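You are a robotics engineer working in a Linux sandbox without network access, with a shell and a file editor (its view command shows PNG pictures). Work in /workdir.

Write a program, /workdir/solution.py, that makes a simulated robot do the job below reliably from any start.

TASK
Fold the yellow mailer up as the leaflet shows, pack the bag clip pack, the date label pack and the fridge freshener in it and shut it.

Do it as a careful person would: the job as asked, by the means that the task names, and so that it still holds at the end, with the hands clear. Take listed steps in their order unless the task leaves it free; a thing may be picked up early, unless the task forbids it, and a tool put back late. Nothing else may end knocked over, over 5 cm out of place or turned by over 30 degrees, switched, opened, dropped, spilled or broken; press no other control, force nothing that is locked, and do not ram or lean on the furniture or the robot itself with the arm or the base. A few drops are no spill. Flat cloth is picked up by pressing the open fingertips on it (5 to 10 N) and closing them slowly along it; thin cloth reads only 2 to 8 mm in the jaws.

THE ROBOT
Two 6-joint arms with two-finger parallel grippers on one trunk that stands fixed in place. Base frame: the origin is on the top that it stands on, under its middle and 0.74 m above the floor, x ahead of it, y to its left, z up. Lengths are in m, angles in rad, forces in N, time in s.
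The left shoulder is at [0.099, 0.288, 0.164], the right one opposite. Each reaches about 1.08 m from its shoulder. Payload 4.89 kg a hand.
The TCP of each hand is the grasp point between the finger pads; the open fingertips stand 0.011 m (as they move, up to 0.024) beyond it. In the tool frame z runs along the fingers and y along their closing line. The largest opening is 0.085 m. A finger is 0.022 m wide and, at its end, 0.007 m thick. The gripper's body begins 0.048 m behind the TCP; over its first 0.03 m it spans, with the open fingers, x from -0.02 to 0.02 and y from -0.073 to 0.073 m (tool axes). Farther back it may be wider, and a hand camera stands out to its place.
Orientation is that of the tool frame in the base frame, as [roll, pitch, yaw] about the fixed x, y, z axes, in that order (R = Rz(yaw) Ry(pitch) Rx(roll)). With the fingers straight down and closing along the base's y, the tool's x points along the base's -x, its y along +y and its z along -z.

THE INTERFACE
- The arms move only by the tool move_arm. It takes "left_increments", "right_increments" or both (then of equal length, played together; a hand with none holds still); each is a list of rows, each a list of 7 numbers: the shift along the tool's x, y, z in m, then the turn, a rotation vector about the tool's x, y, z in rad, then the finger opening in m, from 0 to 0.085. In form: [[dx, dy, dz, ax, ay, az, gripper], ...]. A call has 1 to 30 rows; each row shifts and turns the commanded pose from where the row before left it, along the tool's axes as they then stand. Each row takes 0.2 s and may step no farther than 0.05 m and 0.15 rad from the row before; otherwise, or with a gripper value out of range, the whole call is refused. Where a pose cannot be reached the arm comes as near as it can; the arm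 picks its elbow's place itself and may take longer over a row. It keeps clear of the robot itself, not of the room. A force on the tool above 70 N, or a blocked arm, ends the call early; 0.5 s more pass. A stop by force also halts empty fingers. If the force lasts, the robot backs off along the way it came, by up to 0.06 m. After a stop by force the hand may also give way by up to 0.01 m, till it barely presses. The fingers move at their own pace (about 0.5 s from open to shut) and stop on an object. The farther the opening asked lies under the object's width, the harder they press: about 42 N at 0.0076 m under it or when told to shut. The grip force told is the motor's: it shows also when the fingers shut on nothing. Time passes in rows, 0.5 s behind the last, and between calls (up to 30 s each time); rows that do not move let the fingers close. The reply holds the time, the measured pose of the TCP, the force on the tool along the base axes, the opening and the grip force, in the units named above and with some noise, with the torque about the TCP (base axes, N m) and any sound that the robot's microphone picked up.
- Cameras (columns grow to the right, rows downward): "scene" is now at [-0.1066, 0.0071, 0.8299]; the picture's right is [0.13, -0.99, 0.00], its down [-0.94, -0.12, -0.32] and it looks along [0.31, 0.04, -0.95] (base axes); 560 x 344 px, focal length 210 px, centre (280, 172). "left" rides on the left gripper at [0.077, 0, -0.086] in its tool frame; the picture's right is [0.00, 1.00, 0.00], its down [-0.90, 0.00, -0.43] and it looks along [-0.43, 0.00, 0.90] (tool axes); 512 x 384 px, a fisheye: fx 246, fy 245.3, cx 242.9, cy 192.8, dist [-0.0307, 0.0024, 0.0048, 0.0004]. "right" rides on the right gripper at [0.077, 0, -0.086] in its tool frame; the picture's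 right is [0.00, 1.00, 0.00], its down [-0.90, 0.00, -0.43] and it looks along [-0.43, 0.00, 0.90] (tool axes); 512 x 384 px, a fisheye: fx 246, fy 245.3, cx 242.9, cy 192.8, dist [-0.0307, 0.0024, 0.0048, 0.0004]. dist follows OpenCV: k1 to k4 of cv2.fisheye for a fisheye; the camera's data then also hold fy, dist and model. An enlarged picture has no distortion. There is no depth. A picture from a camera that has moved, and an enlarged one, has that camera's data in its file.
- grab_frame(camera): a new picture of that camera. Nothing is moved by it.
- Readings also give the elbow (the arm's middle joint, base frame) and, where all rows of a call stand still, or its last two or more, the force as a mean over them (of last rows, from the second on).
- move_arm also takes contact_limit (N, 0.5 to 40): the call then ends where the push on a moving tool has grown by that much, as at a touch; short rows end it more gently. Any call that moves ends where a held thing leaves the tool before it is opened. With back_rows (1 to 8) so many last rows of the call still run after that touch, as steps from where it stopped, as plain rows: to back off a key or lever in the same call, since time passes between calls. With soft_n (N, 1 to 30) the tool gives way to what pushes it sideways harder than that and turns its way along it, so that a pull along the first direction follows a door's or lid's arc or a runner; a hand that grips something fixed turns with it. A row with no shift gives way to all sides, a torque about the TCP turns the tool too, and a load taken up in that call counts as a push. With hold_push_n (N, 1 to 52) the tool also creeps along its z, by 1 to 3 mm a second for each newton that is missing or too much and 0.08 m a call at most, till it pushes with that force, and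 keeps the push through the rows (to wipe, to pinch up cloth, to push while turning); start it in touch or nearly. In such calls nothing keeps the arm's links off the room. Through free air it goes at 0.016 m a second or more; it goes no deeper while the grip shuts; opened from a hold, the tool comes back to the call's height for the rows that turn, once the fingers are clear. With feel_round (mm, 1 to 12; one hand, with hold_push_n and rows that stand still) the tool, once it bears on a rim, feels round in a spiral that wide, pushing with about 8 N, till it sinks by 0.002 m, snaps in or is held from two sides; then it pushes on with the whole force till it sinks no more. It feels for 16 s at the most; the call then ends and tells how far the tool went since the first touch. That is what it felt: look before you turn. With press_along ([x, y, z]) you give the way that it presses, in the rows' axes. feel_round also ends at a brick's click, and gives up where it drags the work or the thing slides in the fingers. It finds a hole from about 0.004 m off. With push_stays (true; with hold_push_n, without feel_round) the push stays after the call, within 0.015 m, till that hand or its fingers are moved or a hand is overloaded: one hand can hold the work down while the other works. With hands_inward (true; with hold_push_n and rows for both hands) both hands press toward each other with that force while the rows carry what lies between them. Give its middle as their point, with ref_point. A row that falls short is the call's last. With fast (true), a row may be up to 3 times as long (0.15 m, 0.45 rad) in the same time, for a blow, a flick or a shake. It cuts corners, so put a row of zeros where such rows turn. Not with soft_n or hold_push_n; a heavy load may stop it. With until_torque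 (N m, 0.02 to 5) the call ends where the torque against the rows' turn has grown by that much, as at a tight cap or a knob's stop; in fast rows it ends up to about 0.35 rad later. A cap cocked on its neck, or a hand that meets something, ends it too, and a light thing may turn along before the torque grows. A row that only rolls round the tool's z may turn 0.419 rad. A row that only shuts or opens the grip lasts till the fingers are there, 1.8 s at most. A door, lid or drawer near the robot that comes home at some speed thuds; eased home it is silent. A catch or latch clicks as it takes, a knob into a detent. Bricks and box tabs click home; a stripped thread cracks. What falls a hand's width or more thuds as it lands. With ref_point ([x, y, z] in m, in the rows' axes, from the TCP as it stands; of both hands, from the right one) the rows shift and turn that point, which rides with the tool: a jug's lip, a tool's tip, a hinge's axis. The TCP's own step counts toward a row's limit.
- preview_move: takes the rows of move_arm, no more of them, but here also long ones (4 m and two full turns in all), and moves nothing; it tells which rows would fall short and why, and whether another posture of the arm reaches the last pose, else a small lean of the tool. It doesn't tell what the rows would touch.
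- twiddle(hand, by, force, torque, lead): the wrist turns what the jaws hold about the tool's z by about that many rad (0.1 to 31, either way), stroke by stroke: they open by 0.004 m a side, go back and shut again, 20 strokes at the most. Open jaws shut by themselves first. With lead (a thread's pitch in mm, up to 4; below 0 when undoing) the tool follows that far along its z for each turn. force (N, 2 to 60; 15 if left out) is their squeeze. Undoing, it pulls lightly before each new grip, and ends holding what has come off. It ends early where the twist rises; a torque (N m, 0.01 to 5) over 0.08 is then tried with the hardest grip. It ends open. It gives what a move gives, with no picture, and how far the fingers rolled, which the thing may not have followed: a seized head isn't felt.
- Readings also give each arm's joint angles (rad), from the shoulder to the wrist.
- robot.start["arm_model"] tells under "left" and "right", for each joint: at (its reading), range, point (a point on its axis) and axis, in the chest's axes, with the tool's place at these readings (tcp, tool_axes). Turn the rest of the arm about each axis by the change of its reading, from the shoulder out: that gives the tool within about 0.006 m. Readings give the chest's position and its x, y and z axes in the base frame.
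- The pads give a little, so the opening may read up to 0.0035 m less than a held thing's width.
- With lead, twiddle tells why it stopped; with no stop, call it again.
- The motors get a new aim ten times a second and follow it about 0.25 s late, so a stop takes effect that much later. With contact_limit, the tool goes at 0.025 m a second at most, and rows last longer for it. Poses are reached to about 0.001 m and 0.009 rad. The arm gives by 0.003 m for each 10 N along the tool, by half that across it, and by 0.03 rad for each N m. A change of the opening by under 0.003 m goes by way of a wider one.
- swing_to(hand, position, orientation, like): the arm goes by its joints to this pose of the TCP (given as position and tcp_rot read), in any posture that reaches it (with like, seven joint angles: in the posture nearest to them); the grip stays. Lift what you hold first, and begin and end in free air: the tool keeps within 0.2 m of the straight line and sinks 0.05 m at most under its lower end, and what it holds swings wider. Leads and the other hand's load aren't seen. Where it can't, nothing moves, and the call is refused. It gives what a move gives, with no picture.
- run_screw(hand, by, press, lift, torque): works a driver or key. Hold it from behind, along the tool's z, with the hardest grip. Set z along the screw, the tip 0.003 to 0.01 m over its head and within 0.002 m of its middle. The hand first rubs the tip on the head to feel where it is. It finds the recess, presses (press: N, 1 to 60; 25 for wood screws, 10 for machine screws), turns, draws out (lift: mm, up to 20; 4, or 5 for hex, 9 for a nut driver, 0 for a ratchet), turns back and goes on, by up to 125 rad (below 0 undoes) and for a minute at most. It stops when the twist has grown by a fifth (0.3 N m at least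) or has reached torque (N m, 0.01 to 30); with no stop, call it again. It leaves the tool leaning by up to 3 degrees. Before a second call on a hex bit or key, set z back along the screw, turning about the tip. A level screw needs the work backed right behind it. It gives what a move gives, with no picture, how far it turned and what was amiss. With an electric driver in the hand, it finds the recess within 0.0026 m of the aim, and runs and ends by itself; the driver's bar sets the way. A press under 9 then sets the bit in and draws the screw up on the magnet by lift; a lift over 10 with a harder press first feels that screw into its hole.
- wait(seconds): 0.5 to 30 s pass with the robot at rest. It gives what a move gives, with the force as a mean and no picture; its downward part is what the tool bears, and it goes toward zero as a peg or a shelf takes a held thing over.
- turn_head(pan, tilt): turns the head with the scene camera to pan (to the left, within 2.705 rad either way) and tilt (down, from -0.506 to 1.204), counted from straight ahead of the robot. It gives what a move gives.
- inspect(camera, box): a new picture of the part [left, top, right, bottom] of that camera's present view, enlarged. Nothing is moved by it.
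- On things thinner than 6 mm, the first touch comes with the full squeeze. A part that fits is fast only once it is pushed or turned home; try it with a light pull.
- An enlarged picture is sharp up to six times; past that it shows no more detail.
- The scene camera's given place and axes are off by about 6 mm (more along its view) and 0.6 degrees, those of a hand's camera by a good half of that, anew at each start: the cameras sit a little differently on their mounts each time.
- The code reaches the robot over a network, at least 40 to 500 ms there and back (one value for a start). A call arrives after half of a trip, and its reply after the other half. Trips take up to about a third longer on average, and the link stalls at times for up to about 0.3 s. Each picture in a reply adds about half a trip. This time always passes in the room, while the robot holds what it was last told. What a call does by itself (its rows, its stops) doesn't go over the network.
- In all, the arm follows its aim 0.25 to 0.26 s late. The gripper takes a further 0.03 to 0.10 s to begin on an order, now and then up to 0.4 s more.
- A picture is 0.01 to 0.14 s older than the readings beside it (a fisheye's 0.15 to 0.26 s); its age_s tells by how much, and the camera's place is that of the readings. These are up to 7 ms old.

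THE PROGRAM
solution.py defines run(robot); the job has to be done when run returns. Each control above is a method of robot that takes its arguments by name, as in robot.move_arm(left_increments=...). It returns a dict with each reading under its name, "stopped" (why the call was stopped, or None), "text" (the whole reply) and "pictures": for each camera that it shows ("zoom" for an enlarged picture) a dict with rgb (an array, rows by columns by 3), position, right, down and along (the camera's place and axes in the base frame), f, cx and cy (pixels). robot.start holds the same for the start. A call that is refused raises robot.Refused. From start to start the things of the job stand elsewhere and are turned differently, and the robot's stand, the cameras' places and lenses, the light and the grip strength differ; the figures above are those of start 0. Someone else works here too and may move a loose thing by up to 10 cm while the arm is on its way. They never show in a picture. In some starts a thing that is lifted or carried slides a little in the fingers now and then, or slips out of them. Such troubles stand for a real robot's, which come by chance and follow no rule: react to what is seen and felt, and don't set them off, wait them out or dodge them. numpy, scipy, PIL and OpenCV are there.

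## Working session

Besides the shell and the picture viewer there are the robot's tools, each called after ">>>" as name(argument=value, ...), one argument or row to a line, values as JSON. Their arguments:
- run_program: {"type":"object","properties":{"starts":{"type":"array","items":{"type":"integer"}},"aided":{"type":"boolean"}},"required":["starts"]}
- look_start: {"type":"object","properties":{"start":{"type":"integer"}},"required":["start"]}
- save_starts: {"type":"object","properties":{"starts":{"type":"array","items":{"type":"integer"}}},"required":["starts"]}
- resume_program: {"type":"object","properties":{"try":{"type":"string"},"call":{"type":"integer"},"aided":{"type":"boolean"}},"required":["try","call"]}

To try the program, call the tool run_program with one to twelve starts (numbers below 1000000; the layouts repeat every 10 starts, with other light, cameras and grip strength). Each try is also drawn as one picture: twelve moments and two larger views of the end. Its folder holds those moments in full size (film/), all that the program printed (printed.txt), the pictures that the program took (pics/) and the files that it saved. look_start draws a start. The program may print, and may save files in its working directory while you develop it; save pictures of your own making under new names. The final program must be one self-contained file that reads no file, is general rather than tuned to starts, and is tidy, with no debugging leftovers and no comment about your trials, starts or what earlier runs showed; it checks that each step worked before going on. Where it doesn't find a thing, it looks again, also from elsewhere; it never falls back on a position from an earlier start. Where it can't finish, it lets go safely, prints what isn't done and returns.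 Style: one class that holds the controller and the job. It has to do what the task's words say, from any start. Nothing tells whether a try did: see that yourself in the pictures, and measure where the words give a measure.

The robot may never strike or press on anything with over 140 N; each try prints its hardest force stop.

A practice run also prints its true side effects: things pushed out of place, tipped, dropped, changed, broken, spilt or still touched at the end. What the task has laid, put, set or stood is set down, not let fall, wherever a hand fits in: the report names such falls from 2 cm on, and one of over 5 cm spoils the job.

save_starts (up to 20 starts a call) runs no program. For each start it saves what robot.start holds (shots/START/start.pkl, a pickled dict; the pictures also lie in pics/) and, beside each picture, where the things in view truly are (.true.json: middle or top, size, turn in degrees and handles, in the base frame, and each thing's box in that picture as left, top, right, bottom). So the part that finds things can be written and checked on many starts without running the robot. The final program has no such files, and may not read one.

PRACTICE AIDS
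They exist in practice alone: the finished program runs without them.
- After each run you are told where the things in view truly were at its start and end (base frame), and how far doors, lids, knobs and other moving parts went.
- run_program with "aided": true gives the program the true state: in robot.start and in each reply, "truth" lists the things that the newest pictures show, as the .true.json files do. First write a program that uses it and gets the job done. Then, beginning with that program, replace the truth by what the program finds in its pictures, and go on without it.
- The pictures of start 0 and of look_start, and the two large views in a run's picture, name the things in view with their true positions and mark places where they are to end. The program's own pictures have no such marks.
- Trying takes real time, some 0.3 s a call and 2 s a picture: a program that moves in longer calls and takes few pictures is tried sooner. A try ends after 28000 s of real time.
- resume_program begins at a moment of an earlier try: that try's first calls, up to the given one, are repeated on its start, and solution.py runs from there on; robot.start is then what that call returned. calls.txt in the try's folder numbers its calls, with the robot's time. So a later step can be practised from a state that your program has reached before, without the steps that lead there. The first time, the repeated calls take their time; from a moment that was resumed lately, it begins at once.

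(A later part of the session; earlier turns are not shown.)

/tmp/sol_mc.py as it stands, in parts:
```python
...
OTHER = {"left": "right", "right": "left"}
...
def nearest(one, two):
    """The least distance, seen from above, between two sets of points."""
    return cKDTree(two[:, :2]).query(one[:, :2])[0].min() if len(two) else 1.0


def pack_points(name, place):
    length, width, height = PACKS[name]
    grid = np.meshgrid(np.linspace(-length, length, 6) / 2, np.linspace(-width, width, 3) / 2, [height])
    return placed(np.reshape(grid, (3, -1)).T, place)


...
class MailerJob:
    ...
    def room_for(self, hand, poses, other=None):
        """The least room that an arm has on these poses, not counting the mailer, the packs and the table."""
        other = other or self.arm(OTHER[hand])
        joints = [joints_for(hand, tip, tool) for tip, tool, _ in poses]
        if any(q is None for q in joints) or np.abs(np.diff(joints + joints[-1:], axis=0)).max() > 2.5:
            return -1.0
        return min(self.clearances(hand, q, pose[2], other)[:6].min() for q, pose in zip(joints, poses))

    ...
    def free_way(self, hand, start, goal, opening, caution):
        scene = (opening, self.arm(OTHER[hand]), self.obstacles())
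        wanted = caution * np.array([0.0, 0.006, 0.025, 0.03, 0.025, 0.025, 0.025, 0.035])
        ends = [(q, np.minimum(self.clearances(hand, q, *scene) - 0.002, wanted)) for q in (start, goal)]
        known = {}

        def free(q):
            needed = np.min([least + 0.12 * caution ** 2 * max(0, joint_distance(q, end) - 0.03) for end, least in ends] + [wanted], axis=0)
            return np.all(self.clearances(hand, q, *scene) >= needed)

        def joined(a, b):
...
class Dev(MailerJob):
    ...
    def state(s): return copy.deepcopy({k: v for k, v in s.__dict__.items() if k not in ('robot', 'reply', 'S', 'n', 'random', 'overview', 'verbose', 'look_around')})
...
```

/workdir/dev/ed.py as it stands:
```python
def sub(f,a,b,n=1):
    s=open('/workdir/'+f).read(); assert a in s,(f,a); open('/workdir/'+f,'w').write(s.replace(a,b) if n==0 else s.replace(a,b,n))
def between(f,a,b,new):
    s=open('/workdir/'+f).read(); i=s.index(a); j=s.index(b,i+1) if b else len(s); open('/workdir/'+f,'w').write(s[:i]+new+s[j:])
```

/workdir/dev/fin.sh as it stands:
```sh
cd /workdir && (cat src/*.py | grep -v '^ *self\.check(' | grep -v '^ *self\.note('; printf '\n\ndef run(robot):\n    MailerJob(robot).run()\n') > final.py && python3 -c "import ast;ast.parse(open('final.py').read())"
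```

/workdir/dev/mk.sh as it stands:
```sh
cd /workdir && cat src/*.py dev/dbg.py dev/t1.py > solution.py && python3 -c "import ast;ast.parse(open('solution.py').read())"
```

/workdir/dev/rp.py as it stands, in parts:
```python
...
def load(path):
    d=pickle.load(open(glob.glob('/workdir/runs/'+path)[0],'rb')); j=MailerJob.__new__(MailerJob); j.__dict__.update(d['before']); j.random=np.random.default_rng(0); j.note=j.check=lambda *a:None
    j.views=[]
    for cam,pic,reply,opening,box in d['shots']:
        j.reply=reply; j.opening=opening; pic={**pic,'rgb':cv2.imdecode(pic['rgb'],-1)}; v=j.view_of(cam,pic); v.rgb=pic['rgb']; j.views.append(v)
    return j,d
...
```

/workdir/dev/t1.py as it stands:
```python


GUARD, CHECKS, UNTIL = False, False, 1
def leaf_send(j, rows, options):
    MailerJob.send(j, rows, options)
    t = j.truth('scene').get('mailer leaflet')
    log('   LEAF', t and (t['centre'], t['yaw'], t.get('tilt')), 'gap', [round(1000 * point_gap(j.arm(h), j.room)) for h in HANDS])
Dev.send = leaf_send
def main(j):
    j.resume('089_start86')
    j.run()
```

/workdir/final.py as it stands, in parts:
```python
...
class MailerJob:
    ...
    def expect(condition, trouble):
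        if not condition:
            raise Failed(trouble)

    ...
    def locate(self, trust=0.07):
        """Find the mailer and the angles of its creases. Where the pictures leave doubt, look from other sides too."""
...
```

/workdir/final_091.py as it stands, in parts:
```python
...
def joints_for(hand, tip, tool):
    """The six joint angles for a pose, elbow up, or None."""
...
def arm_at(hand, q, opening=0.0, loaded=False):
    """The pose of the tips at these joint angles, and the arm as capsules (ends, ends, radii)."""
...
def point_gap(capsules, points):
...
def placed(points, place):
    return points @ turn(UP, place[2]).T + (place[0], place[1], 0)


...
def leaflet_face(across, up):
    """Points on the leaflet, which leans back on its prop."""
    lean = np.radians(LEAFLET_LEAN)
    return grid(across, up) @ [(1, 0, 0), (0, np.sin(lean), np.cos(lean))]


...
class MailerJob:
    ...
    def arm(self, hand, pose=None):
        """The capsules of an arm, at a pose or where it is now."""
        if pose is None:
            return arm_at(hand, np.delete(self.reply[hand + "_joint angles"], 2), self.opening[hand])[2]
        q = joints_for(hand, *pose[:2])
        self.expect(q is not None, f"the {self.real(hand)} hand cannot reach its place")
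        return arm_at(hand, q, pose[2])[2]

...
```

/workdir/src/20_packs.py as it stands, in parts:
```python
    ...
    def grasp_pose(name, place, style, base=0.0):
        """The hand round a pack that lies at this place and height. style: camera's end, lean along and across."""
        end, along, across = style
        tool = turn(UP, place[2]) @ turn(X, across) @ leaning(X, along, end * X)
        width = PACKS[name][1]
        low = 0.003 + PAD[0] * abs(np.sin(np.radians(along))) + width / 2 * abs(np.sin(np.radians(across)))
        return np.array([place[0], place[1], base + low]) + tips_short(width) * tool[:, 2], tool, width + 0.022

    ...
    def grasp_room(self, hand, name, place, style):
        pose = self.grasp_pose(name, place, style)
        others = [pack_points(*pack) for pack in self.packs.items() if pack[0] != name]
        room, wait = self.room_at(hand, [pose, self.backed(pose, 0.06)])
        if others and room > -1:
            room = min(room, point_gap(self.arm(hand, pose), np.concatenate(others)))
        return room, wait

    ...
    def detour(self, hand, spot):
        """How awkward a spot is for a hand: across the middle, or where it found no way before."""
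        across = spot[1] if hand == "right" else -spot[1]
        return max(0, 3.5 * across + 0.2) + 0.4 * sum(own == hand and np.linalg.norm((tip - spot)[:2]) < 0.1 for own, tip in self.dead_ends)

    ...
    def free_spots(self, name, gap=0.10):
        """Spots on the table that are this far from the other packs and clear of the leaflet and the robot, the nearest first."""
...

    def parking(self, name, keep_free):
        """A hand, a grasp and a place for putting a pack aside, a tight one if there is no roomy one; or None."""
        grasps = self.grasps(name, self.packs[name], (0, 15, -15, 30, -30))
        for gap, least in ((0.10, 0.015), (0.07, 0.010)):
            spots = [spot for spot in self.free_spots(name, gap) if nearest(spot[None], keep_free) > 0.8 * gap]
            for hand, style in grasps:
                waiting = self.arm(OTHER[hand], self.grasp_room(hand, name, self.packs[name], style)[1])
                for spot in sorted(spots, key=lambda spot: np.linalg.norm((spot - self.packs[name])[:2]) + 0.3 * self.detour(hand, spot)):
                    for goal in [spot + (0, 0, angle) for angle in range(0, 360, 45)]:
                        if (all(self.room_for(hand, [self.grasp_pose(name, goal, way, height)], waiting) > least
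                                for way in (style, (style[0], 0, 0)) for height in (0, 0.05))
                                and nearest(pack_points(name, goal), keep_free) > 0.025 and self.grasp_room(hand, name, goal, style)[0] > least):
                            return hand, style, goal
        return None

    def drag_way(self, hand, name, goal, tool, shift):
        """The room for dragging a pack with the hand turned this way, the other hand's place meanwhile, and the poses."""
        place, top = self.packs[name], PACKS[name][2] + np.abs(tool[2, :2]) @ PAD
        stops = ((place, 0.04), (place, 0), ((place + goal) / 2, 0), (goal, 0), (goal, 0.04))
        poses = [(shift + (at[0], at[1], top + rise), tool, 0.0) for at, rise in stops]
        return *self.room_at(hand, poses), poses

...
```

```bash
cd /workdir && grep -av "TRUTH\|LOOK" runs/096_start86/log.txt | cut -c1-130 | head -130
```

```text
resumed 61.0 61.0
#### MARK 1 lay_out () clock 61.0
PARK fridge freshener None
   LEAF ([0.469, -0.49, 0.133], -102.0, 0) gap [577, 109]
70.3 travel r [217 180  60] e [-0.6 -1.1  0. ] F [ 0 -1  0] w0.1  
   LEAF ([0.469, -0.49, 0.133], -102.0, 0) gap [577, 104]
72.6 press r [214 172  18] e [0.9 0.9 0.8] F [1 0 2] w0.1  
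   LEAF ([0.469, -0.49, 0.133], -102.0, 0) gap [577, 103]
73.6 bear_down r [214 172  18] e [0.6 1.  2.7] F [ 2 -2 11] w0.1  
   LEAF ([0.469, -0.49, 0.133], -102.0, 0) gap [577, 43]
76.4 drag_pack r [129 226  18] e [2.2 1.5 2.7] F [ 3 -2 12] w0.1  
   LEAF ([0.469, -0.49, 0.133], -102.0, 0) gap [577, 43]
77.4 release r [130 228  19] e [ 1.2  1.6 -0.9] F [0 0 0] w0.1  
   LEAF ([0.469, -0.49, 0.133], -102.0, 0) gap [577, 68]
78.6 release r [131 226  70] e [ 0.8 -1.6  0.4] F [1 0 1] w0.1  
PARK drag fridge freshener [  0.241   -0.3344 100.2   ] [ 0.3196 -0.2725 98.87  ]
PARK fridge freshener ('right', (1, 0, 0), array([  0.5539,  -0.1679, 135.    ]))
   LEAF ([0.469, -0.49, 0.133], -102.0, 0) gap [577, 102]
82.2 travel r [127 228  61] e [-0.9  2.2 -0.3] F [0 0 0] w67.1  
   LEAF ([0.469, -0.49, 0.133], -102.0, 0) gap [577, 63]
84.1 take r [127 225  25] e [-1.  -0.8 -0.1] F [0 0 1] w67.1  
   LEAF ([0.469, -0.49, 0.133], -102.0, 0) gap [577, 56]
85.8 take r [128 225   1] e [ 0.1 -0.9  0.5] F [1 0 0] w67.1  
   LEAF ([0.469, -0.49, 0.133], -102.0, 0) gap [577, 56]
87.6 take r [128 225   2] e [ 0.  -0.1  0.3] F [0 1 1] w45.1/22N  
   LEAF ([0.469, -0.49, 0.133], -102.0, 0) gap [577, 86]
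89.2 take r [129 226  45] e [ 0.2  0.8 -1.3] F [0 0 0] w45.1/21N  
   LEAF ([0.469, -0.49, 0.133], -102.0, 0) gap [577, 48]
93.4 travel r [-65 396  46] e [1.1 2.  0.1] F [-1  0  0] w45.1/21N  
   LEAF ([0.469, -0.49, 0.133], -102.0, 0) gap [577, 41]
94.8 set_down r [-66 392  22] e [-0.1 -1.9 -1. ] F [0 0 0] w45.1/21N  
   LEAF ([0.471, -0.489, 0.133], -102.0, 0) gap [577, 26]
97.5 set_down r [-68 394   2] e [-1.5 -0.5  8.9] F [1 1 0] w45.1/21N  9 (right hand): the force on the tool changed by as much as 
   LEAF ([0.471, -0.489, 0.133], -102.0, 0) gap [577, 26]
98.7 set_down r [-68 393   2] e [ 0.  -0.1 -0.1] F [ 0 -1  1] w67.3  
   LEAF ([0.471, -0.489, 0.133], -102.0, 0) gap [577, 50]
100.1 set_down r [-68 394  52] e [-0.   0.1  0.2] F [1 0 0] w67.3  
STROKE [   0.169    -0.061  -115.0394] 12 12 [(array([-218.,    0.,    5.]), np.float64(-0.4)), (array([140.,   0.,   5.]), np.flo
   LEAF None gap [577, 260]
105.2 travel r [139   1  43] e [-0.9  0.7  2.9] F [-1  0  0] w0.0  
   LEAF None gap [352, 260]
109.2 travel l [-217    0   40] e [ 1.2  0.4 -0.2] F [-1  0  0] w0.1  
  note RETRY the mailer has been moved ['lay_out', 'slide_blank', 'confirm', 'record', 'confirm', 'expect']
   LEAF None gap [366, 260]
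114.0 draw_back l [-221   33  123] e [-0.5 -0.9 -0.5] F [0 0 0] w0.1  
   LEAF None gap [366, 260]
116.0 draw_back r [107   9 122] e [-0.2 -0.4 -1.7] F [0 0 0] w0.0  
STROKE [   0.1942   -0.0476 -100.5199] 12 12 [(array([-124.,   88.,    5.]), np.float64(-0.2)), (array([218.,   0.,   5.]), np.flo
   LEAF None gap [366, 241]
121.3 travel r [218  -1  40] e [ 0.1 -0.6  0.2] F [0 1 0] w0.0  
   LEAF None gap [325, 241]
123.6 travel l [-125   87   40] e [-1.4 -0.5  0.4] F [0 0 0] w0.1  
   LEAF None gap [313, 225]
126.2 slide_blank l [-123   89    5] e [0.7 1.  3.5] F [-1 -3  9] w0.1  
126.2 slide_blank r [218   1   5] e [0.1 0.5 3.3] F [ 2  3 10] w0.0  
   LEAF None gap [448, 235]
129.9 slide_blank l [-260   51    3] e [0.8 1.7 3.6] F [2 1 9] w0.1  
129.9 slide_blank r [91  3  5] e [1.7 0.8 4.9] F [ 8  2 18] w0.0  
   LEAF None gap [461, 260]
131.3 slide_blank l [-122   88   60] e [ 1.7 -0.1 -0.1] F [ 0  0 -1] w0.1  
131.3 slide_blank r [218  -1  61] e [ 0.3 -1.2  0.5] F [1 0 1] w0.0  
STROKE [  0.1975   0.0567 -95.0822] 9 9 [(array([-124.,   88.,    5.]), np.float64(-0.2)), (array([218.,  -0.,   5.]), np.float64(
   LEAF None gap [461, 252]
135.8 travel r [217   1  40] e [-1.1  1.4 -0.2] F [ 0 -1  0] w0.0  
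   LEAF None gap [431, 252]
137.5 travel l [-124   88   40] e [-0.3 -0.1  0.2] F [0 0 0] w0.1  
   LEAF None gap [423, 237]
140.3 slide_blank l [-125   89    5] e [-1.   0.8  3.2] F [-3 -4 15] w0.1  
140.3 slide_blank r [218   0   5] e [0.1 0.3 3.5] F [ 1 -2 10] w0.0  
   LEAF None gap [522, 237]
143.3 slide_blank l [-224   69    5] e [2.1 3.  3.2] F [ 8  2 16] w0.1  
143.3 slide_blank r [125   9   5] e [2.7 0.8 4.6] F [ 5  0 16] w0.0  
   LEAF None gap [535, 260]
144.7 slide_blank l [-123   89   60] e [ 1.1  0.8 -1.2] F [0 0 0] w0.1  
144.7 slide_blank r [220   0  60] e [ 2.1  0.4 -0.3] F [-1 -1  0] w0.0  
STROKE [  0.1971   0.1314 -90.9919] 3 3 [(array([ 50., 272.,   5.]), np.float64(-0.2)), (array([ 60., -93.,   5.]), np.float64(-0.
   LEAF None gap [317, 260]
150.9 travel l [ 49 272  39] e [-0.9 -0.4 -0.7] F [ 1 -1  0] w0.1  
   LEAF None gap [317, 260]
153.3 travel r [ 58 -92  39] e [-1.9  0.7 -0.4] F [-1 -1  0] w0.0  
   LEAF None gap [312, 260]
156.0 slide_blank l [ 51 274   5] e [1.2 1.7 3.4] F [-1 -3  8] w0.1  
156.0 slide_blank r [ 59 -93   5] e [-0.5 -0.1  3.3] F [ 3 -1  9] w0.0  
   LEAF None gap [337, 260]
157.8 slide_blank l [ 27 273   5] e [1.9 2.2 5.3] F [ 6  0 12] w0.1  
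157.8 slide_blank r [ 42 -94   5] e [0.9 0.1 5.2] F [ 5  1 16] w0.0  
   LEAF None gap [344, 260]
159.2 slide_blank l [ 49 272  59] e [-0.7  0.3 -0.6] F [0 1 0] w0.1  
159.2 slide_blank r [ 60 -93  61] e [-0.4 -0.5  1.5] F [0 0 0] w0.0  
   LEAF None gap [344, 210]
   (going on)
   LEAF None gap [344, 212]
166.9 travel r [547 165 380] e [-0.5  0.3  0.4] F [0 0 1] w0.0  
166.9 travel r [547 165 380] e [-0.5  0.3  0.4] F [0 0 1] w0.0  
   LEAF None gap [429, 212]
173.8 travel l [  0  61 172] e [-0.3  0.9  2.3] F [0 0 0] w70.2  
   LEAF None gap [492, 212]
   LEAF None gap [492, 212]
182.2 travel l [  1 -59 170] e [ 0.9  1.  -0.3] F [ 0 -1  0] w70.2  
   LEAF None gap [383, 212]
186.8 travel l [ 59  -1 171] e [-0.6 -0.6  1.2] F [-1 -1  0] w70.2  
   LEAF ([0.471, -0.489, 0.133], -102.0, 0) gap [577, 212]
191.5 travel l [-253  164  379] e [ 0.2  0.1 -1. ] F [0 0 1] w70.2  
   LEAF None gap [577, 260]
   LEAF None gap [577, 260]
   (going on)
   LEAF None gap [577, 260]
201.8 travel r [-43  43 240] e [-0.4  0.1 -0.1] F [0 0 0] w70.8  
201.8 travel r [-43  43 240] e [-0.4  0.1 -0.1] F [0 0 0] w70.8  
   LEAF None gap [577, 260]
206.3 travel r [ 43  43 170] e [0.5 0.4 0.1] F [0 0 0] w70.8  
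   LEAF None gap [577, 260]
210.9 travel r [ 42 -42 170] e [-0.7  0.2 -0. ] F [0 0 0] w70.8  
   LEAF ([0.471, -0.489, 0.133], -102.0, 0) gap [577, 206]
216.4 travel r [547 163 381] e [ 0.3 -0.8  1. ] F [ 0 -1  0] w70.8  
STOPPED AS ASKED
```

```bash
cd /workdir && cat > /tmp/lf.py <<'EOF'
import sys,pickle,numpy as np
sys.path.insert(0,'/workdir')
from final_091 import *
np.set_printoptions(precision=3,suppress=True)
S={};f=open('runs/096_start86/state.pkl','rb')
try:
    while True: k,v=pickle.load(f);S[k]=v
except EOFError: pass
k=min(S,key=lambda t:abs(t-97.5)); st=S[k]
tip,tool=st['aim']['right']; q=joints_for('right',tip,tool); arm=arm_at('right',q,0.045)[2]
room=st['room']
face=leaflet_face(np.linspace(-0.21,0.21,100),np.linspace(0,0.306,60))
# true: centre (0.469,-0.49), size .42 x .193 x .265, yaw -102
for nm,pts in (('model',room),('true',placed(face+(0,-0.193/2,0),(0.469,-0.49,-102)))):
    g=[point_gap(tuple(a[i:i+1] for a in arm),pts) for i in range(13)]
    print(nm,np.array(g), 'top corners', pts[np.argsort(-pts[:,2]+1e-4*pts[:,1])[0]], pts[np.argsort(-pts[:,2]-1e-4*pts[:,1])[0]])
i=int(np.argmin(g)); print(i,arm[0][i],arm[1][i],arm[2][i])
print(arm[0][3:9],arm[1][3:9])
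EOF
python3 /tmp/lf.py; cat dev/mc.sh; cat dev/mc.py | head -60
```

```text
model [0.26  0.316 0.364 0.384 0.032 0.026 0.084 0.081 0.081 0.06  0.146 0.088
 0.122] top corners [ 0.488 -0.716  0.268] [ 0.572 -0.294  0.268]
true [0.253 0.312 0.361 0.382 0.03  0.024 0.086 0.084 0.084 0.062 0.165 0.09
 0.124] top corners [ 0.481 -0.707  0.265] [ 0.568 -0.296  0.265]
5 [ 0.488 -0.326  0.268] [ 0.456 -0.19   0.268] 0.04
[[ 0.219 -0.355  0.554]
 [ 0.224 -0.375  0.554]
 [ 0.488 -0.326  0.268]
 [ 0.437 -0.195  0.268]
 [ 0.554 -0.167  0.288]
 [ 0.554 -0.167  0.198]] [[ 0.192 -0.238  0.554]
 [ 0.485 -0.314  0.268]
 [ 0.456 -0.19   0.268]
 [ 0.554 -0.167  0.268]
 [ 0.554 -0.167  0.198]
 [ 0.554 -0.167  0.116]]
cd /workdir; export OMP_NUM_THREADS=1 OPENBLAS_NUM_THREADS=1
echo $* | tr ' ' '\n' | xargs -P2 -I{} sh -c 'timeout 250 python3 dev/mc.py {} > /tmp/o{}.txt 2>&1'
for s in $*; do echo $s: strokes $(grep -c STROKE /tmp/d$s/log.txt) drags $(grep -c "PARK drag" /tmp/d$s/log.txt) parks $(grep -c "PARK.*array" /tmp/d$s/log.txt) retries $(grep -c RETRY /tmp/d$s/log.txt) $(grep -o "cpu [0-9.]*" /tmp/o$s.txt) $(grep -h "RETRY\|FAIL" /tmp/d$s/log.txt | head -1 | cut -c1-130) $(grep -c "packed and shut" /tmp/o$s.txt | grep 0); done
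"""kinematic dry run: python3 dev/dry.py START"""
import os,sys,pickle
os.environ['START']=sys.argv[1]; os.makedirs('/tmp/d'+sys.argv[1],exist_ok=True); os.chdir('/tmp/d'+sys.argv[1])
exec(open('/tmp/sol_mc.py').read())
class Fake:
    def __init__(s):
        s.start=pickle.load(open('/workdir/shots/%d/start.pkl'%(START%10),'rb')); s.now=dict(s.start); s.job=None; s.calls=0
    def move_arm(s,**k):
        n=dict(s.now); n['stopped']=None; n['text']=''; s.calls+=1; worst=(9,)
        count=0
        for h in HANDS:
            rows=k.get(h+'_increments')
            if not rows: continue
            p=np.array(n[h+'_position']); R=Rotation.from_euler('xyz',n[h+'_tcp_rot']).as_matrix(); count=len(rows)
            for r in rows:
                assert np.linalg.norm(r[:3])<=0.05 and np.linalg.norm(r[3:6])<=0.15,r
                p=p+R@r[:3]; R=R@Rotation.from_rotvec(r[3:6]).as_matrix(); q=joints_for(h,p+TIP*R[:,2],R)
                assert q is not None
                if len([1 for x in HANDS if k.get(x+'_increments')])==1:
                    c=s.job.clearances(s.job.real(h),q,r[6],s.job.arm(OTHER[s.job.real(h)]))[:6]
                    worst=min(worst,(round(c.min(),3),'lim self mast other room wall'.split()[c.argmin()],h))
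            n[h+'_position']=p; n[h+'_tcp_rot']=Rotation.from_matrix(R).as_euler('xyz'); n[h+'_joint angles']=np.insert(q,2,0); n[h+'_gripper_width']=r[6]
            n[h+'_wrist_force']=[0,0,0]
        if worst[0]<0.005: print('  tight',n['clock'],[f.name for f in __import__('traceback').extract_stack()[::-1] if f.name not in ('move','go','go_both','follow','move_arm')][:2],worst)
        n['clock']=round(n['clock']+0.2*count+0.8,2); s.now=n; return n
    def grab_frame(s,**k): return {}
    class Refused(Exception): pass
Dev.holds=lambda s,h,n: True
def press(s,h,pose,newtons=26): s.go(h,pose); s.reply[h+'_wrist_force']=[0,0,newtons]
Dev.press=press
Dev.bear_down=Dev.lean_on=Dev.confirm=Dev.check=Dev.find_packs=lambda s,*a: None
Dev.take_aim=lambda s,h: None
Dev.save=lambda s: None
Dev.look_at_pack=lambda s,*a: True
def locate(s,trust=0): s.loose=()
Dev.locate=locate
def squeeze(s,h,t): s.go(h,s.shifted(h,0,0.0)); s.reply[h+'_gripper_width']=t; s.clicks+=0
Dev.squeeze=squeeze
_ex=MailerJob.expect
Dev.expect=staticmethod(lambda c,t: None if 'click' in t or 'agree' in t or 'rolled' in t else _ex(c,t))
Dev.view=Dev.close_up=lambda s,*a: None
Dev.mailer_views=lambda s: []
Dev.fit=lambda s,*a: SimpleNamespace(place=s.place,share=1,mounts=s.mounts)
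edges_found=lambda *a: np.ones(1)
Dev.calibrate=MailerJob.calibrate
def survey(s):
    s.go_both({hand: [s.shifted(hand, (-0.04, 0, 0.40 - s.aim[hand][0][2]))] for hand in HANDS}); s.look_around=lambda: []
    s.seed(); g=s.lookouts()
    for _ in range(int(os.environ.get('LOOKS',2))): next(g)
Dev.survey=survey
_sd=MailerJob.set_down
Dev.set_down=lambda s,*a: _sd(s,*a) or True
_i=Dev.__init__
def init(s,robot): _i(s,robot); robot.job=s
Dev.__init__=init
rng=np.random.default_rng(START)
_seed=Dev.seed
def seed(s):
    _seed(s); t=np.array(s.table)+rng.normal(0,.007,4); t[0]=max(t[0],rng.uniform(-.30,-.25)); s.table=tuple(t); s.walls=(min(t[0],-.3),t[1]+(.005 if t[1]>.5 else .5))
    for n in s.packs: s.packs[n]=s.packs[n]+rng.normal(0,1,3)*(.005,.005,5)
```

```bash
cd /workdir && cat > dev/e1.py <<'EOF'
from ed import *
between('src/20_packs.py', '    def parking(self, name, keep_free):', '    def drag_way(', '''    def can_park(self, hand, name, style, goal, waiting, least, berth):
        """Whether an arm has room to set a pack down at a place and take it up again, with this berth round the leaflet."""
        poses = [self.grasp_pose(name, goal, way, height) for way in (style, (style[0], 0, 0)) for height in (0, 0.05)]
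        return (all(self.room_for(hand, [pose], waiting) > least and point_gap(self.arm(hand, pose), self.room) > berth for pose in poses)
                and self.grasp_room(hand, name, goal, style)[0] > least)

    def parking(self, name, keep_free):
        """A hand, a grasp and a place for putting a pack aside, a tight one if there is no roomy one; or None."""
        grasps = self.grasps(name, self.packs[name], (0, 15, -15, 30, -30))
        for gap, least, berth in ((0.10, 0.015, 0.045), (0.07, 0.010, 0.045), (0.10, 0.015, 0), (0.07, 0.010, 0)):
            spots = [spot for spot in self.free_spots(name, gap) if nearest(spot[None], keep_free) > 0.8 * gap]
            for hand, style in grasps:
                waiting = self.arm(OTHER[hand], self.grasp_room(hand, name, self.packs[name], style)[1])
                for spot in sorted(spots, key=lambda spot: np.linalg.norm((spot - self.packs[name])[:2]) + 0.3 * self.detour(hand, spot)):
                    for goal in [spot + (0, 0, angle) for angle in range(0, 360, 45)]:
                        if self.can_park(hand, name, style, goal, waiting, least, berth) and nearest(pack_points(name, goal), keep_free) > 0.025:
                            return hand, style, goal
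        return None

''')
sub('src/10_motion.py', '[0.0, 0.006, 0.025, 0.03, 0.025, 0.025, 0.025, 0.035]', '[0.0, 0.006, 0.025, 0.03, 0.04, 0.025, 0.025, 0.035]')
EOF
(cd dev && python3 e1.py) && cp dev/t0.py dev/t1.py && cat dev/t1.py && sh dev/mk.sh && cp solution.py /tmp/sol_mc.py && cp final_091.py solution.py && sed -n 60,100p dev/mc.py && time sh dev/mc.sh 100 101 102 103 104 105 106 107 108 109 116 126 && grep -h "PARK" /tmp/d106/log.txt /tmp/d116/log.txt /tmp/d126/log.txt /tmp/d105/log.txt /tmp/d107/log.txt /tmp/d108/log.txt
```

```text
GUARD, CHECKS, UNTIL = False, True, 99
def main(j):
    j.run(); log("END", j.reply["clock"])
    for n in s.packs: s.packs[n]=s.packs[n]+rng.normal(0,1,3)*(.005,.005,5)
    def disturb():
        for _ in range(50):
            n=rng.choice(list(PACKS)+['m']); a=rng.uniform(0,6.28); d=np.array([np.cos(a),np.sin(a),0])*rng.uniform(.03,.1)+(0,0,rng.uniform(-25,25))
            old=copy.deepcopy((s.place,s.packs))
            if n=='m': s.place=s.place+d
            else: s.packs[n]=s.packs[n]+d
            P=[pack_points(*p) for p in s.packs.items()]; M=placed(FLAT_POINTS,s.place); A=np.concatenate(P)
            if nearest(A,M)>.01 and nearest(A,BASES)>.068 and nearest(M,BASES)>.08 and nearest(np.r_[A,M],s.room[s.room[:,2]<.03])>.02 and min(nearest(P[i],P[i-1]) for i in range(3))>.015 and t[0]<A[:,0].min() and A[:,0].max()<t[1] and t[2]<A[:,1].min() and A[:,1].max()<t[3] and M[:,0].max()<s.walls[1]: log('PARK moved',n,d); return
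            s.place,s.packs=old
    if rng.random()<.75: disturb()
Dev.seed=seed
Dev.calibrate=lambda s: None
def fold(s,*a):
    s.withdraw(); s.place=FOR_LID-(max(0,.615-s.walls[1]),0,0); s.creases.update(front=88,back=88,lid=-15)
    for d in (1,-1): s.creases.update({('outer',d):90,('top',d):79,('inner',d):101,('front ear',d):90,('back ear',d):90})
Dev.front_wall=fold
Dev.back_wall=Dev.side_wall=Dev.bend_lid_back=Dev.shut=lambda s,*a: None
F=Fake(); t=time.time()
try: run(F)
finally: print('clock',F.now['clock'],'calls',F.calls,'cpu %.1f'%(time.time()-t),F.job.place,{k[:4]:v for k,v in F.job.packs.items()})
100: strokes 5 drags 1 parks 3 retries 0 cpu 14.1
101: strokes 4 drags 1 parks 3 retries 0 cpu 25.9
102: strokes 5 drags 1 parks 4 retries 0 cpu 43.3
103: strokes 4 drags 1 parks 3 retries 0 cpu 23.3
104: strokes 4 drags 1 parks 3 retries 0 cpu 22.8
105: strokes 2 drags 2 parks 1 retries 0 cpu 12.2
106: strokes 2 drags 0 parks 3 retries 0 cpu 7.1
107: strokes 3 drags 0 parks 4 retries 0 cpu 8.2
108: strokes 2 drags 2 parks 2 retries 0 cpu 17.7
109: strokes 5 drags 3 parks 1 retries 0 cpu 32.2
116: strokes 2 drags 1 parks 2 retries 0 cpu 14.7
126: strokes 2 drags 0 parks 3 retries 0 cpu 6.7
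PARK moved m [  0.0403   0.0555 -20.882 ]
PARK date label pack ('left', (1, 30, 0), array([ 0.4068,  0.4234, 45.    ]))
PARK fridge freshener ('right', (1, -30, 0), array([ 0.2253, -0.6607, 45.    ]))
PARK fridge freshener ('right', (1, -30, 0), array([ 0.2253, -0.6607, 45.    ]))
PARK moved m [0.0356 0.0233 5.2696]
PARK date label pack ('left', (1, 30, 0), array([ 0.4288,  0.3885, 45.    ]))
PARK fridge freshener None
PARK fridge freshener None
PARK drag fridge freshener [  0.227   -0.3268 -74.0105] [  0.2973  -0.2597 -74.0105]
PARK fridge freshener ('right', (1, -15, 0), array([-0.0445, -0.16  ,  0.    ]))
PARK moved m [-0.0166  0.0619 -2.9476]
PARK date label pack ('left', (1, 30, 0), array([0.352 , 0.4812, 0.    ]))
PARK fridge freshener ('right', (1, -30, 0), array([ 0.2215, -0.6734, 45.    ]))
PARK fridge freshener ('right', (1, -30, 0), array([ 0.2215, -0.6734, 45.    ]))
PARK moved fridge freshener [-0.0621  0.0178  5.075 ]
PARK date label pack ('left', (1, 30, 0), array([ 0.4285,  0.391 , 45.    ]))
PARK bag clip pack None
PARK bag clip pack None
PARK drag bag clip pack [   0.0763    0.2772 -177.7918] [  -0.0404    0.2173 -177.7918]
PARK fridge freshener None
PARK drag fridge freshener [  0.0549  -0.2454 -50.4835] [  0.1159  -0.1797 -50.4835]
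PARK date label pack ('left', (-1, -15, 0), array([-0.0773,  0.1562,  0.    ]))
PARK bag clip pack ('left', (1, 0, 0), array([-0.0773,  0.1562,  0.    ]))
PARK bag clip pack ('left', (1, 0, 0), array([0.4306, 0.3863, 0.    ]))
PARK fridge freshener ('right', (1, 15, 0), array([ 0.075 , -0.7386,  0.    ]))
PARK date label pack None
PARK bag clip pack ('left', (-1, 15, 0), array([-0.0195,  0.1437,  0.    ]))
PARK date label pack None
PARK drag date label pack [   0.1595    0.3005 -152.2009] [   0.157     0.2182 -152.2009]
PARK date label pack ('left', (-1, -30, 0), array([ 0.4091,  0.417 , 90.    ]))
PARK fridge freshener None
PARK drag fridge freshener [  0.1995  -0.4134 174.2806] [  0.3082  -0.2788 174.2806]
real	1m58.368s
user	3m49.744s
sys	0m0.528s
```

```bash
cd /workdir && time sh dev/mc.sh 136 146 156 166 176 115 125 135 117 127 137 118 128 138 110 111 112 113 114 119 120 121 122 123 124 129 && grep -h "PARK fridge.*array" /tmp/d136/log.txt /tmp/d146/log.txt /tmp/d156/log.txt /tmp/d166/log.txt /tmp/d176/log.txt; cat dev/dr.sh
```

```text
136: strokes 2 drags 1 parks 3 retries 0 cpu 14.8
146: strokes 2 drags 1 parks 2 retries 0 cpu 16.6
156: strokes 2 drags 0 parks 4 retries 0 cpu 9.1
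166: strokes 2 drags 1 parks 3 retries 0 cpu 17.0
176: strokes 2 drags 1 parks 2 retries 0 cpu 16.4
115: strokes 2 drags 2 parks 2 retries 0 cpu 21.4
125: strokes 2 drags 2 parks 1 retries 0 cpu 14.3
135: strokes 2 drags 2 parks 1 retries 0 cpu 13.6
117: strokes 3 drags 0 parks 4 retries 0 cpu 8.3
127: strokes 3 drags 0 parks 4 retries 0 cpu 9.0
137: strokes 3 drags 0 parks 4 retries 0 cpu 9.0
118: strokes 2 drags 3 parks 0 retries 0 cpu 13.8
128: strokes 2 drags 1 parks 3 retries 0 cpu 16.8
138: strokes 2 drags 2 parks 2 retries 0 cpu 17.1
110: strokes 4 drags 1 parks 3 retries 0 cpu 12.3
111: strokes 4 drags 1 parks 2 retries 0 cpu 29.0
112: strokes 5 drags 1 parks 3 retries 0 cpu 38.0
113: strokes 4 drags 0 parks 4 retries 0 cpu 10.5
114: strokes 4 drags 1 parks 3 retries 0 cpu 24.6
119: strokes 5 drags 3 parks 1 retries 0 cpu 30.1
120: strokes 4 drags 1 parks 3 retries 0 cpu 11.9
121: strokes 4 drags 1 parks 3 retries 0 cpu 24.7
122: strokes 6 drags 1 parks 4 retries 0 cpu 45.3
123: strokes 4 drags 1 parks 3 retries 0 cpu 28.5
124: strokes 4 drags 1 parks 3 retries 0 cpu 27.7
129: strokes 5 drags 3 parks 1 retries 0 cpu 34.9
PARK fridge freshener ('right', (1, 0, 0), array([ 0.2162, -0.6538,  0.    ]))
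PARK fridge freshener ('right', (1, -15, 0), array([ 0.2187, -0.6669, 45.    ]))
PARK fridge freshener ('right', (1, -30, 0), array([ 0.2203, -0.6714, 45.    ]))
PARK fridge freshener ('right', (1, -30, 0), array([ 0.2203, -0.6714, 45.    ]))
PARK fridge freshener ('right', (1, 0, 0), array([ 0.2213, -0.6558,  0.    ]))
PARK fridge freshener ('right', (1, 0, 0), array([ 0.2214, -0.6663,  0.    ]))
cd /workdir; export OMP_NUM_THREADS=1 OPENBLAS_NUM_THREADS=1
echo $* | tr ' ' '\n' | xargs -P2 -I{} sh -c 'python3 dev/dry.py {} > /tmp/o{}.txt 2>&1'
for s in $*; do echo == $s; grep -h "${G:-STROKE\|FAIL\|RETRY\|PARK}" /tmp/d$s/log.txt | cut -c1-220; grep -v ^FAIL /tmp/o$s.txt | tail -4 | cut -c1-220; done
real	4m27.509s
user	8m38.054s
sys	0m1.145s
```

```bash
cd /workdir && sh dev/mk.sh && head -8 dev/dry.py | cut -c1-200 && time G="FAIL\|RETRY" sh dev/dr.sh 0 1 2 3 4 5 6 7 8 9; sh dev/fin.sh && cp final.py solution.py && diff final_091.py solution.py; python3 -m pyflakes solution.py 2>&1 | head
```

```text
"""kinematic dry run: python3 dev/dry.py START"""
import os,sys,pickle
os.environ['START']=sys.argv[1]; os.makedirs('/tmp/d'+sys.argv[1],exist_ok=True); os.chdir('/tmp/d'+sys.argv[1])
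exec(open('/workdir/solution.py').read())
class Fake:
    def __init__(s):
        s.start=pickle.load(open('/workdir/shots/%d/start.pkl'%(START%10),'rb')); s.now=dict(s.start); s.job=None; s.calls=0
    def move_arm(s,**k):
== 0
  tight 343.2 ['send', 'release'] (np.float64(0.002), 'other', 'right')
The mailer is folded, packed and shut.
clock 978.6 calls 489 cpu 22.3 [  0.235   0.    -90.   ] {}
== 1
  tight 354.6 ['send', 'release'] (np.float64(0.002), 'other', 'right')
The mailer is folded, packed and shut.
clock 1024.2 calls 504 cpu 31.2 [  0.235   0.    -90.   ] {}
== 2
  tight 417.4 ['send', 'release'] (np.float64(0.002), 'other', 'right')
The mailer is folded, packed and shut.
clock 1058.8 calls 517 cpu 44.9 [  0.235   0.    -90.   ] {}
== 3
  tight 329.8 ['send', 'release'] (np.float64(0.002), 'other', 'right')
The mailer is folded, packed and shut.
clock 978.2 calls 488 cpu 33.9 [  0.235   0.    -90.   ] {}
== 4
  tight 359.4 ['send', 'release'] (np.float64(0.002), 'other', 'right')
The mailer is folded, packed and shut.
clock 1025.4 calls 504 cpu 33.2 [  0.235   0.    -90.   ] {}
== 5
  tight 355.4 ['send', 'release'] (np.float64(0.002), 'other', 'left')
The mailer is folded, packed and shut.
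clock 1016.2 calls 489 cpu 28.0 [  0.235   0.    -90.   ] {}
== 6
  tight 359.2 ['send', 'release'] (np.float64(0.002), 'other', 'left')
The mailer is folded, packed and shut.
clock 1027.2 calls 504 cpu 22.6 [  0.235   0.    -90.   ] {}
== 7
  tight 977.6 ['send', 'lower_lid'] (np.float64(-0.002), 'mast', 'left')
  tight 983.0 ['send', 'lower_lid'] (np.float64(0.001), 'mast', 'left')
The mailer is folded, packed and shut.
clock 1015.4 calls 501 cpu 15.0 [  0.205   0.    -90.   ] {}
== 8
  tight 365.4 ['send', 'release'] (np.float64(0.002), 'other', 'left')
The mailer is folded, packed and shut.
clock 1005.4 calls 493 cpu 23.2 [  0.235   0.    -90.   ] {}
== 9
  tight 354.4 ['send', 'release'] (np.float64(0.002), 'other', 'right')
The mailer is folded, packed and shut.
clock 1015.0 calls 495 cpu 41.8 [  0.235   0.    -90.   ] {}
867c867
<         wanted = caution * np.array([0.0, 0.006, 0.025, 0.03, 0.025, 0.025, 0.025, 0.035])
---
>         wanted = caution * np.array([0.0, 0.006, 0.025, 0.03, 0.04, 0.025, 0.025, 0.035])
1368a1369,1374
>     def can_park(self, hand, name, style, goal, waiting, least, berth):
>         """Whether an arm has room to set a pack down at a place and take it up again, with this berth round the leaflet."""
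>         poses = [self.grasp_pose(name, goal, way, height) for way in (style, (style[0], 0, 0)) for height in (0, 0.05)]
>         return (all(self.room_for(hand, [pose], waiting) > least and point_gap(self.arm(hand, pose), self.room) > berth for pose in poses)
>                 and self.grasp_room(hand, name, goal, style)[0] > least)
> 
1372c1378
<         for gap, least in ((0.10, 0.015), (0.07, 0.010)):
---
>         for gap, least, berth in ((0.10, 0.015, 0.045), (0.07, 0.010, 0.045), (0.10, 0.015, 0), (0.07, 0.010, 0)):
1378,1380c1384
<                         if (all(self.room_for(hand, [self.grasp_pose(name, goal, way, height)], waiting) > least
<                                 for way in (style, (style[0], 0, 0)) for height in (0, 0.05))
<                                 and nearest(pack_points(name, goal), keep_free) > 0.025 and self.grasp_room(hand, name, goal, style)[0] > least):
---
>                         if self.can_park(hand, name, style, goal, waiting, least, berth) and nearest(pack_points(name, goal), keep_free) > 0.025:
2075a2080,2091
>     def press_front(self):
>         """Push a front wall upright that leans out from under the shut lid; the friction of its ears keeps it there."""
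>         tool = leaning(Y, -12, -X)
>         path = [self.at(*pad_at(np.array([0.03, -HALF_Y - gap, 0.062]), -Y, tool, 0.08)) for gap in (0.02, 0.008, 0.0, -0.004)]
>         self.hold_and_approach("right", self.hold_rim(1), self.backed(path[0], 0.05), 18)
>         self.loose = ("front",)
>         self.go("left", *path, path[-1], step=0.005)
>         self.go("left", path[0], self.backed(path[0], 0.1), step=0.01)
>         self.release("right", 0.1)
>         self.creases["front"] = 88
>         self.locate()
> 
2108a2125,2126
>         if tucked() and self.creases["front"] < 86:
>             self.press_front()
python3.13: No module named pyflakes
real	2m41.406s
user	4m56.555s
sys	0m0.550s
```

```bash
cd /workdir && cat > dev/e1.py <<'EOF'
from ed import *
sub('src/50_lid.py', '''        self.creases["front"] = 88
        self.locate()
''', '''        self.creases["front"] = 88
        self.locate()
        self.expect(self.creases["front"] > 85, "the front wall does not stay upright")
''')
EOF
(cd dev && python3 e1.py) && sh dev/fin.sh && cp final.py solution.py && cp final.py final_097.py && grep -n "def press_front" -A13 solution.py && grep -n "self.check(\|self.note(\|open(\|pickle" solution.py
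```

```text
2080:    def press_front(self):
2081-        """Push a front wall upright that leans out from under the shut lid; the friction of its ears keeps it there."""
2082-        tool = leaning(Y, -12, -X)
2083-        path = [self.at(*pad_at(np.array([0.03, -HALF_Y - gap, 0.062]), -Y, tool, 0.08)) for gap in (0.02, 0.008, 0.0, -0.004)]
2084-        self.hold_and_approach("right", self.hold_rim(1), self.backed(path[0], 0.05), 18)
2085-        self.loose = ("front",)
2086-        self.go("left", *path, path[-1], step=0.005)
2087-        self.go("left", path[0], self.backed(path[0], 0.1), step=0.01)
2088-        self.release("right", 0.1)
2089-        self.creases["front"] = 88
2090-        self.locate()
2091-        self.expect(self.creases["front"] > 85, "the front wall does not stay upright")
2092-
2093-    def open_lid(self):
```

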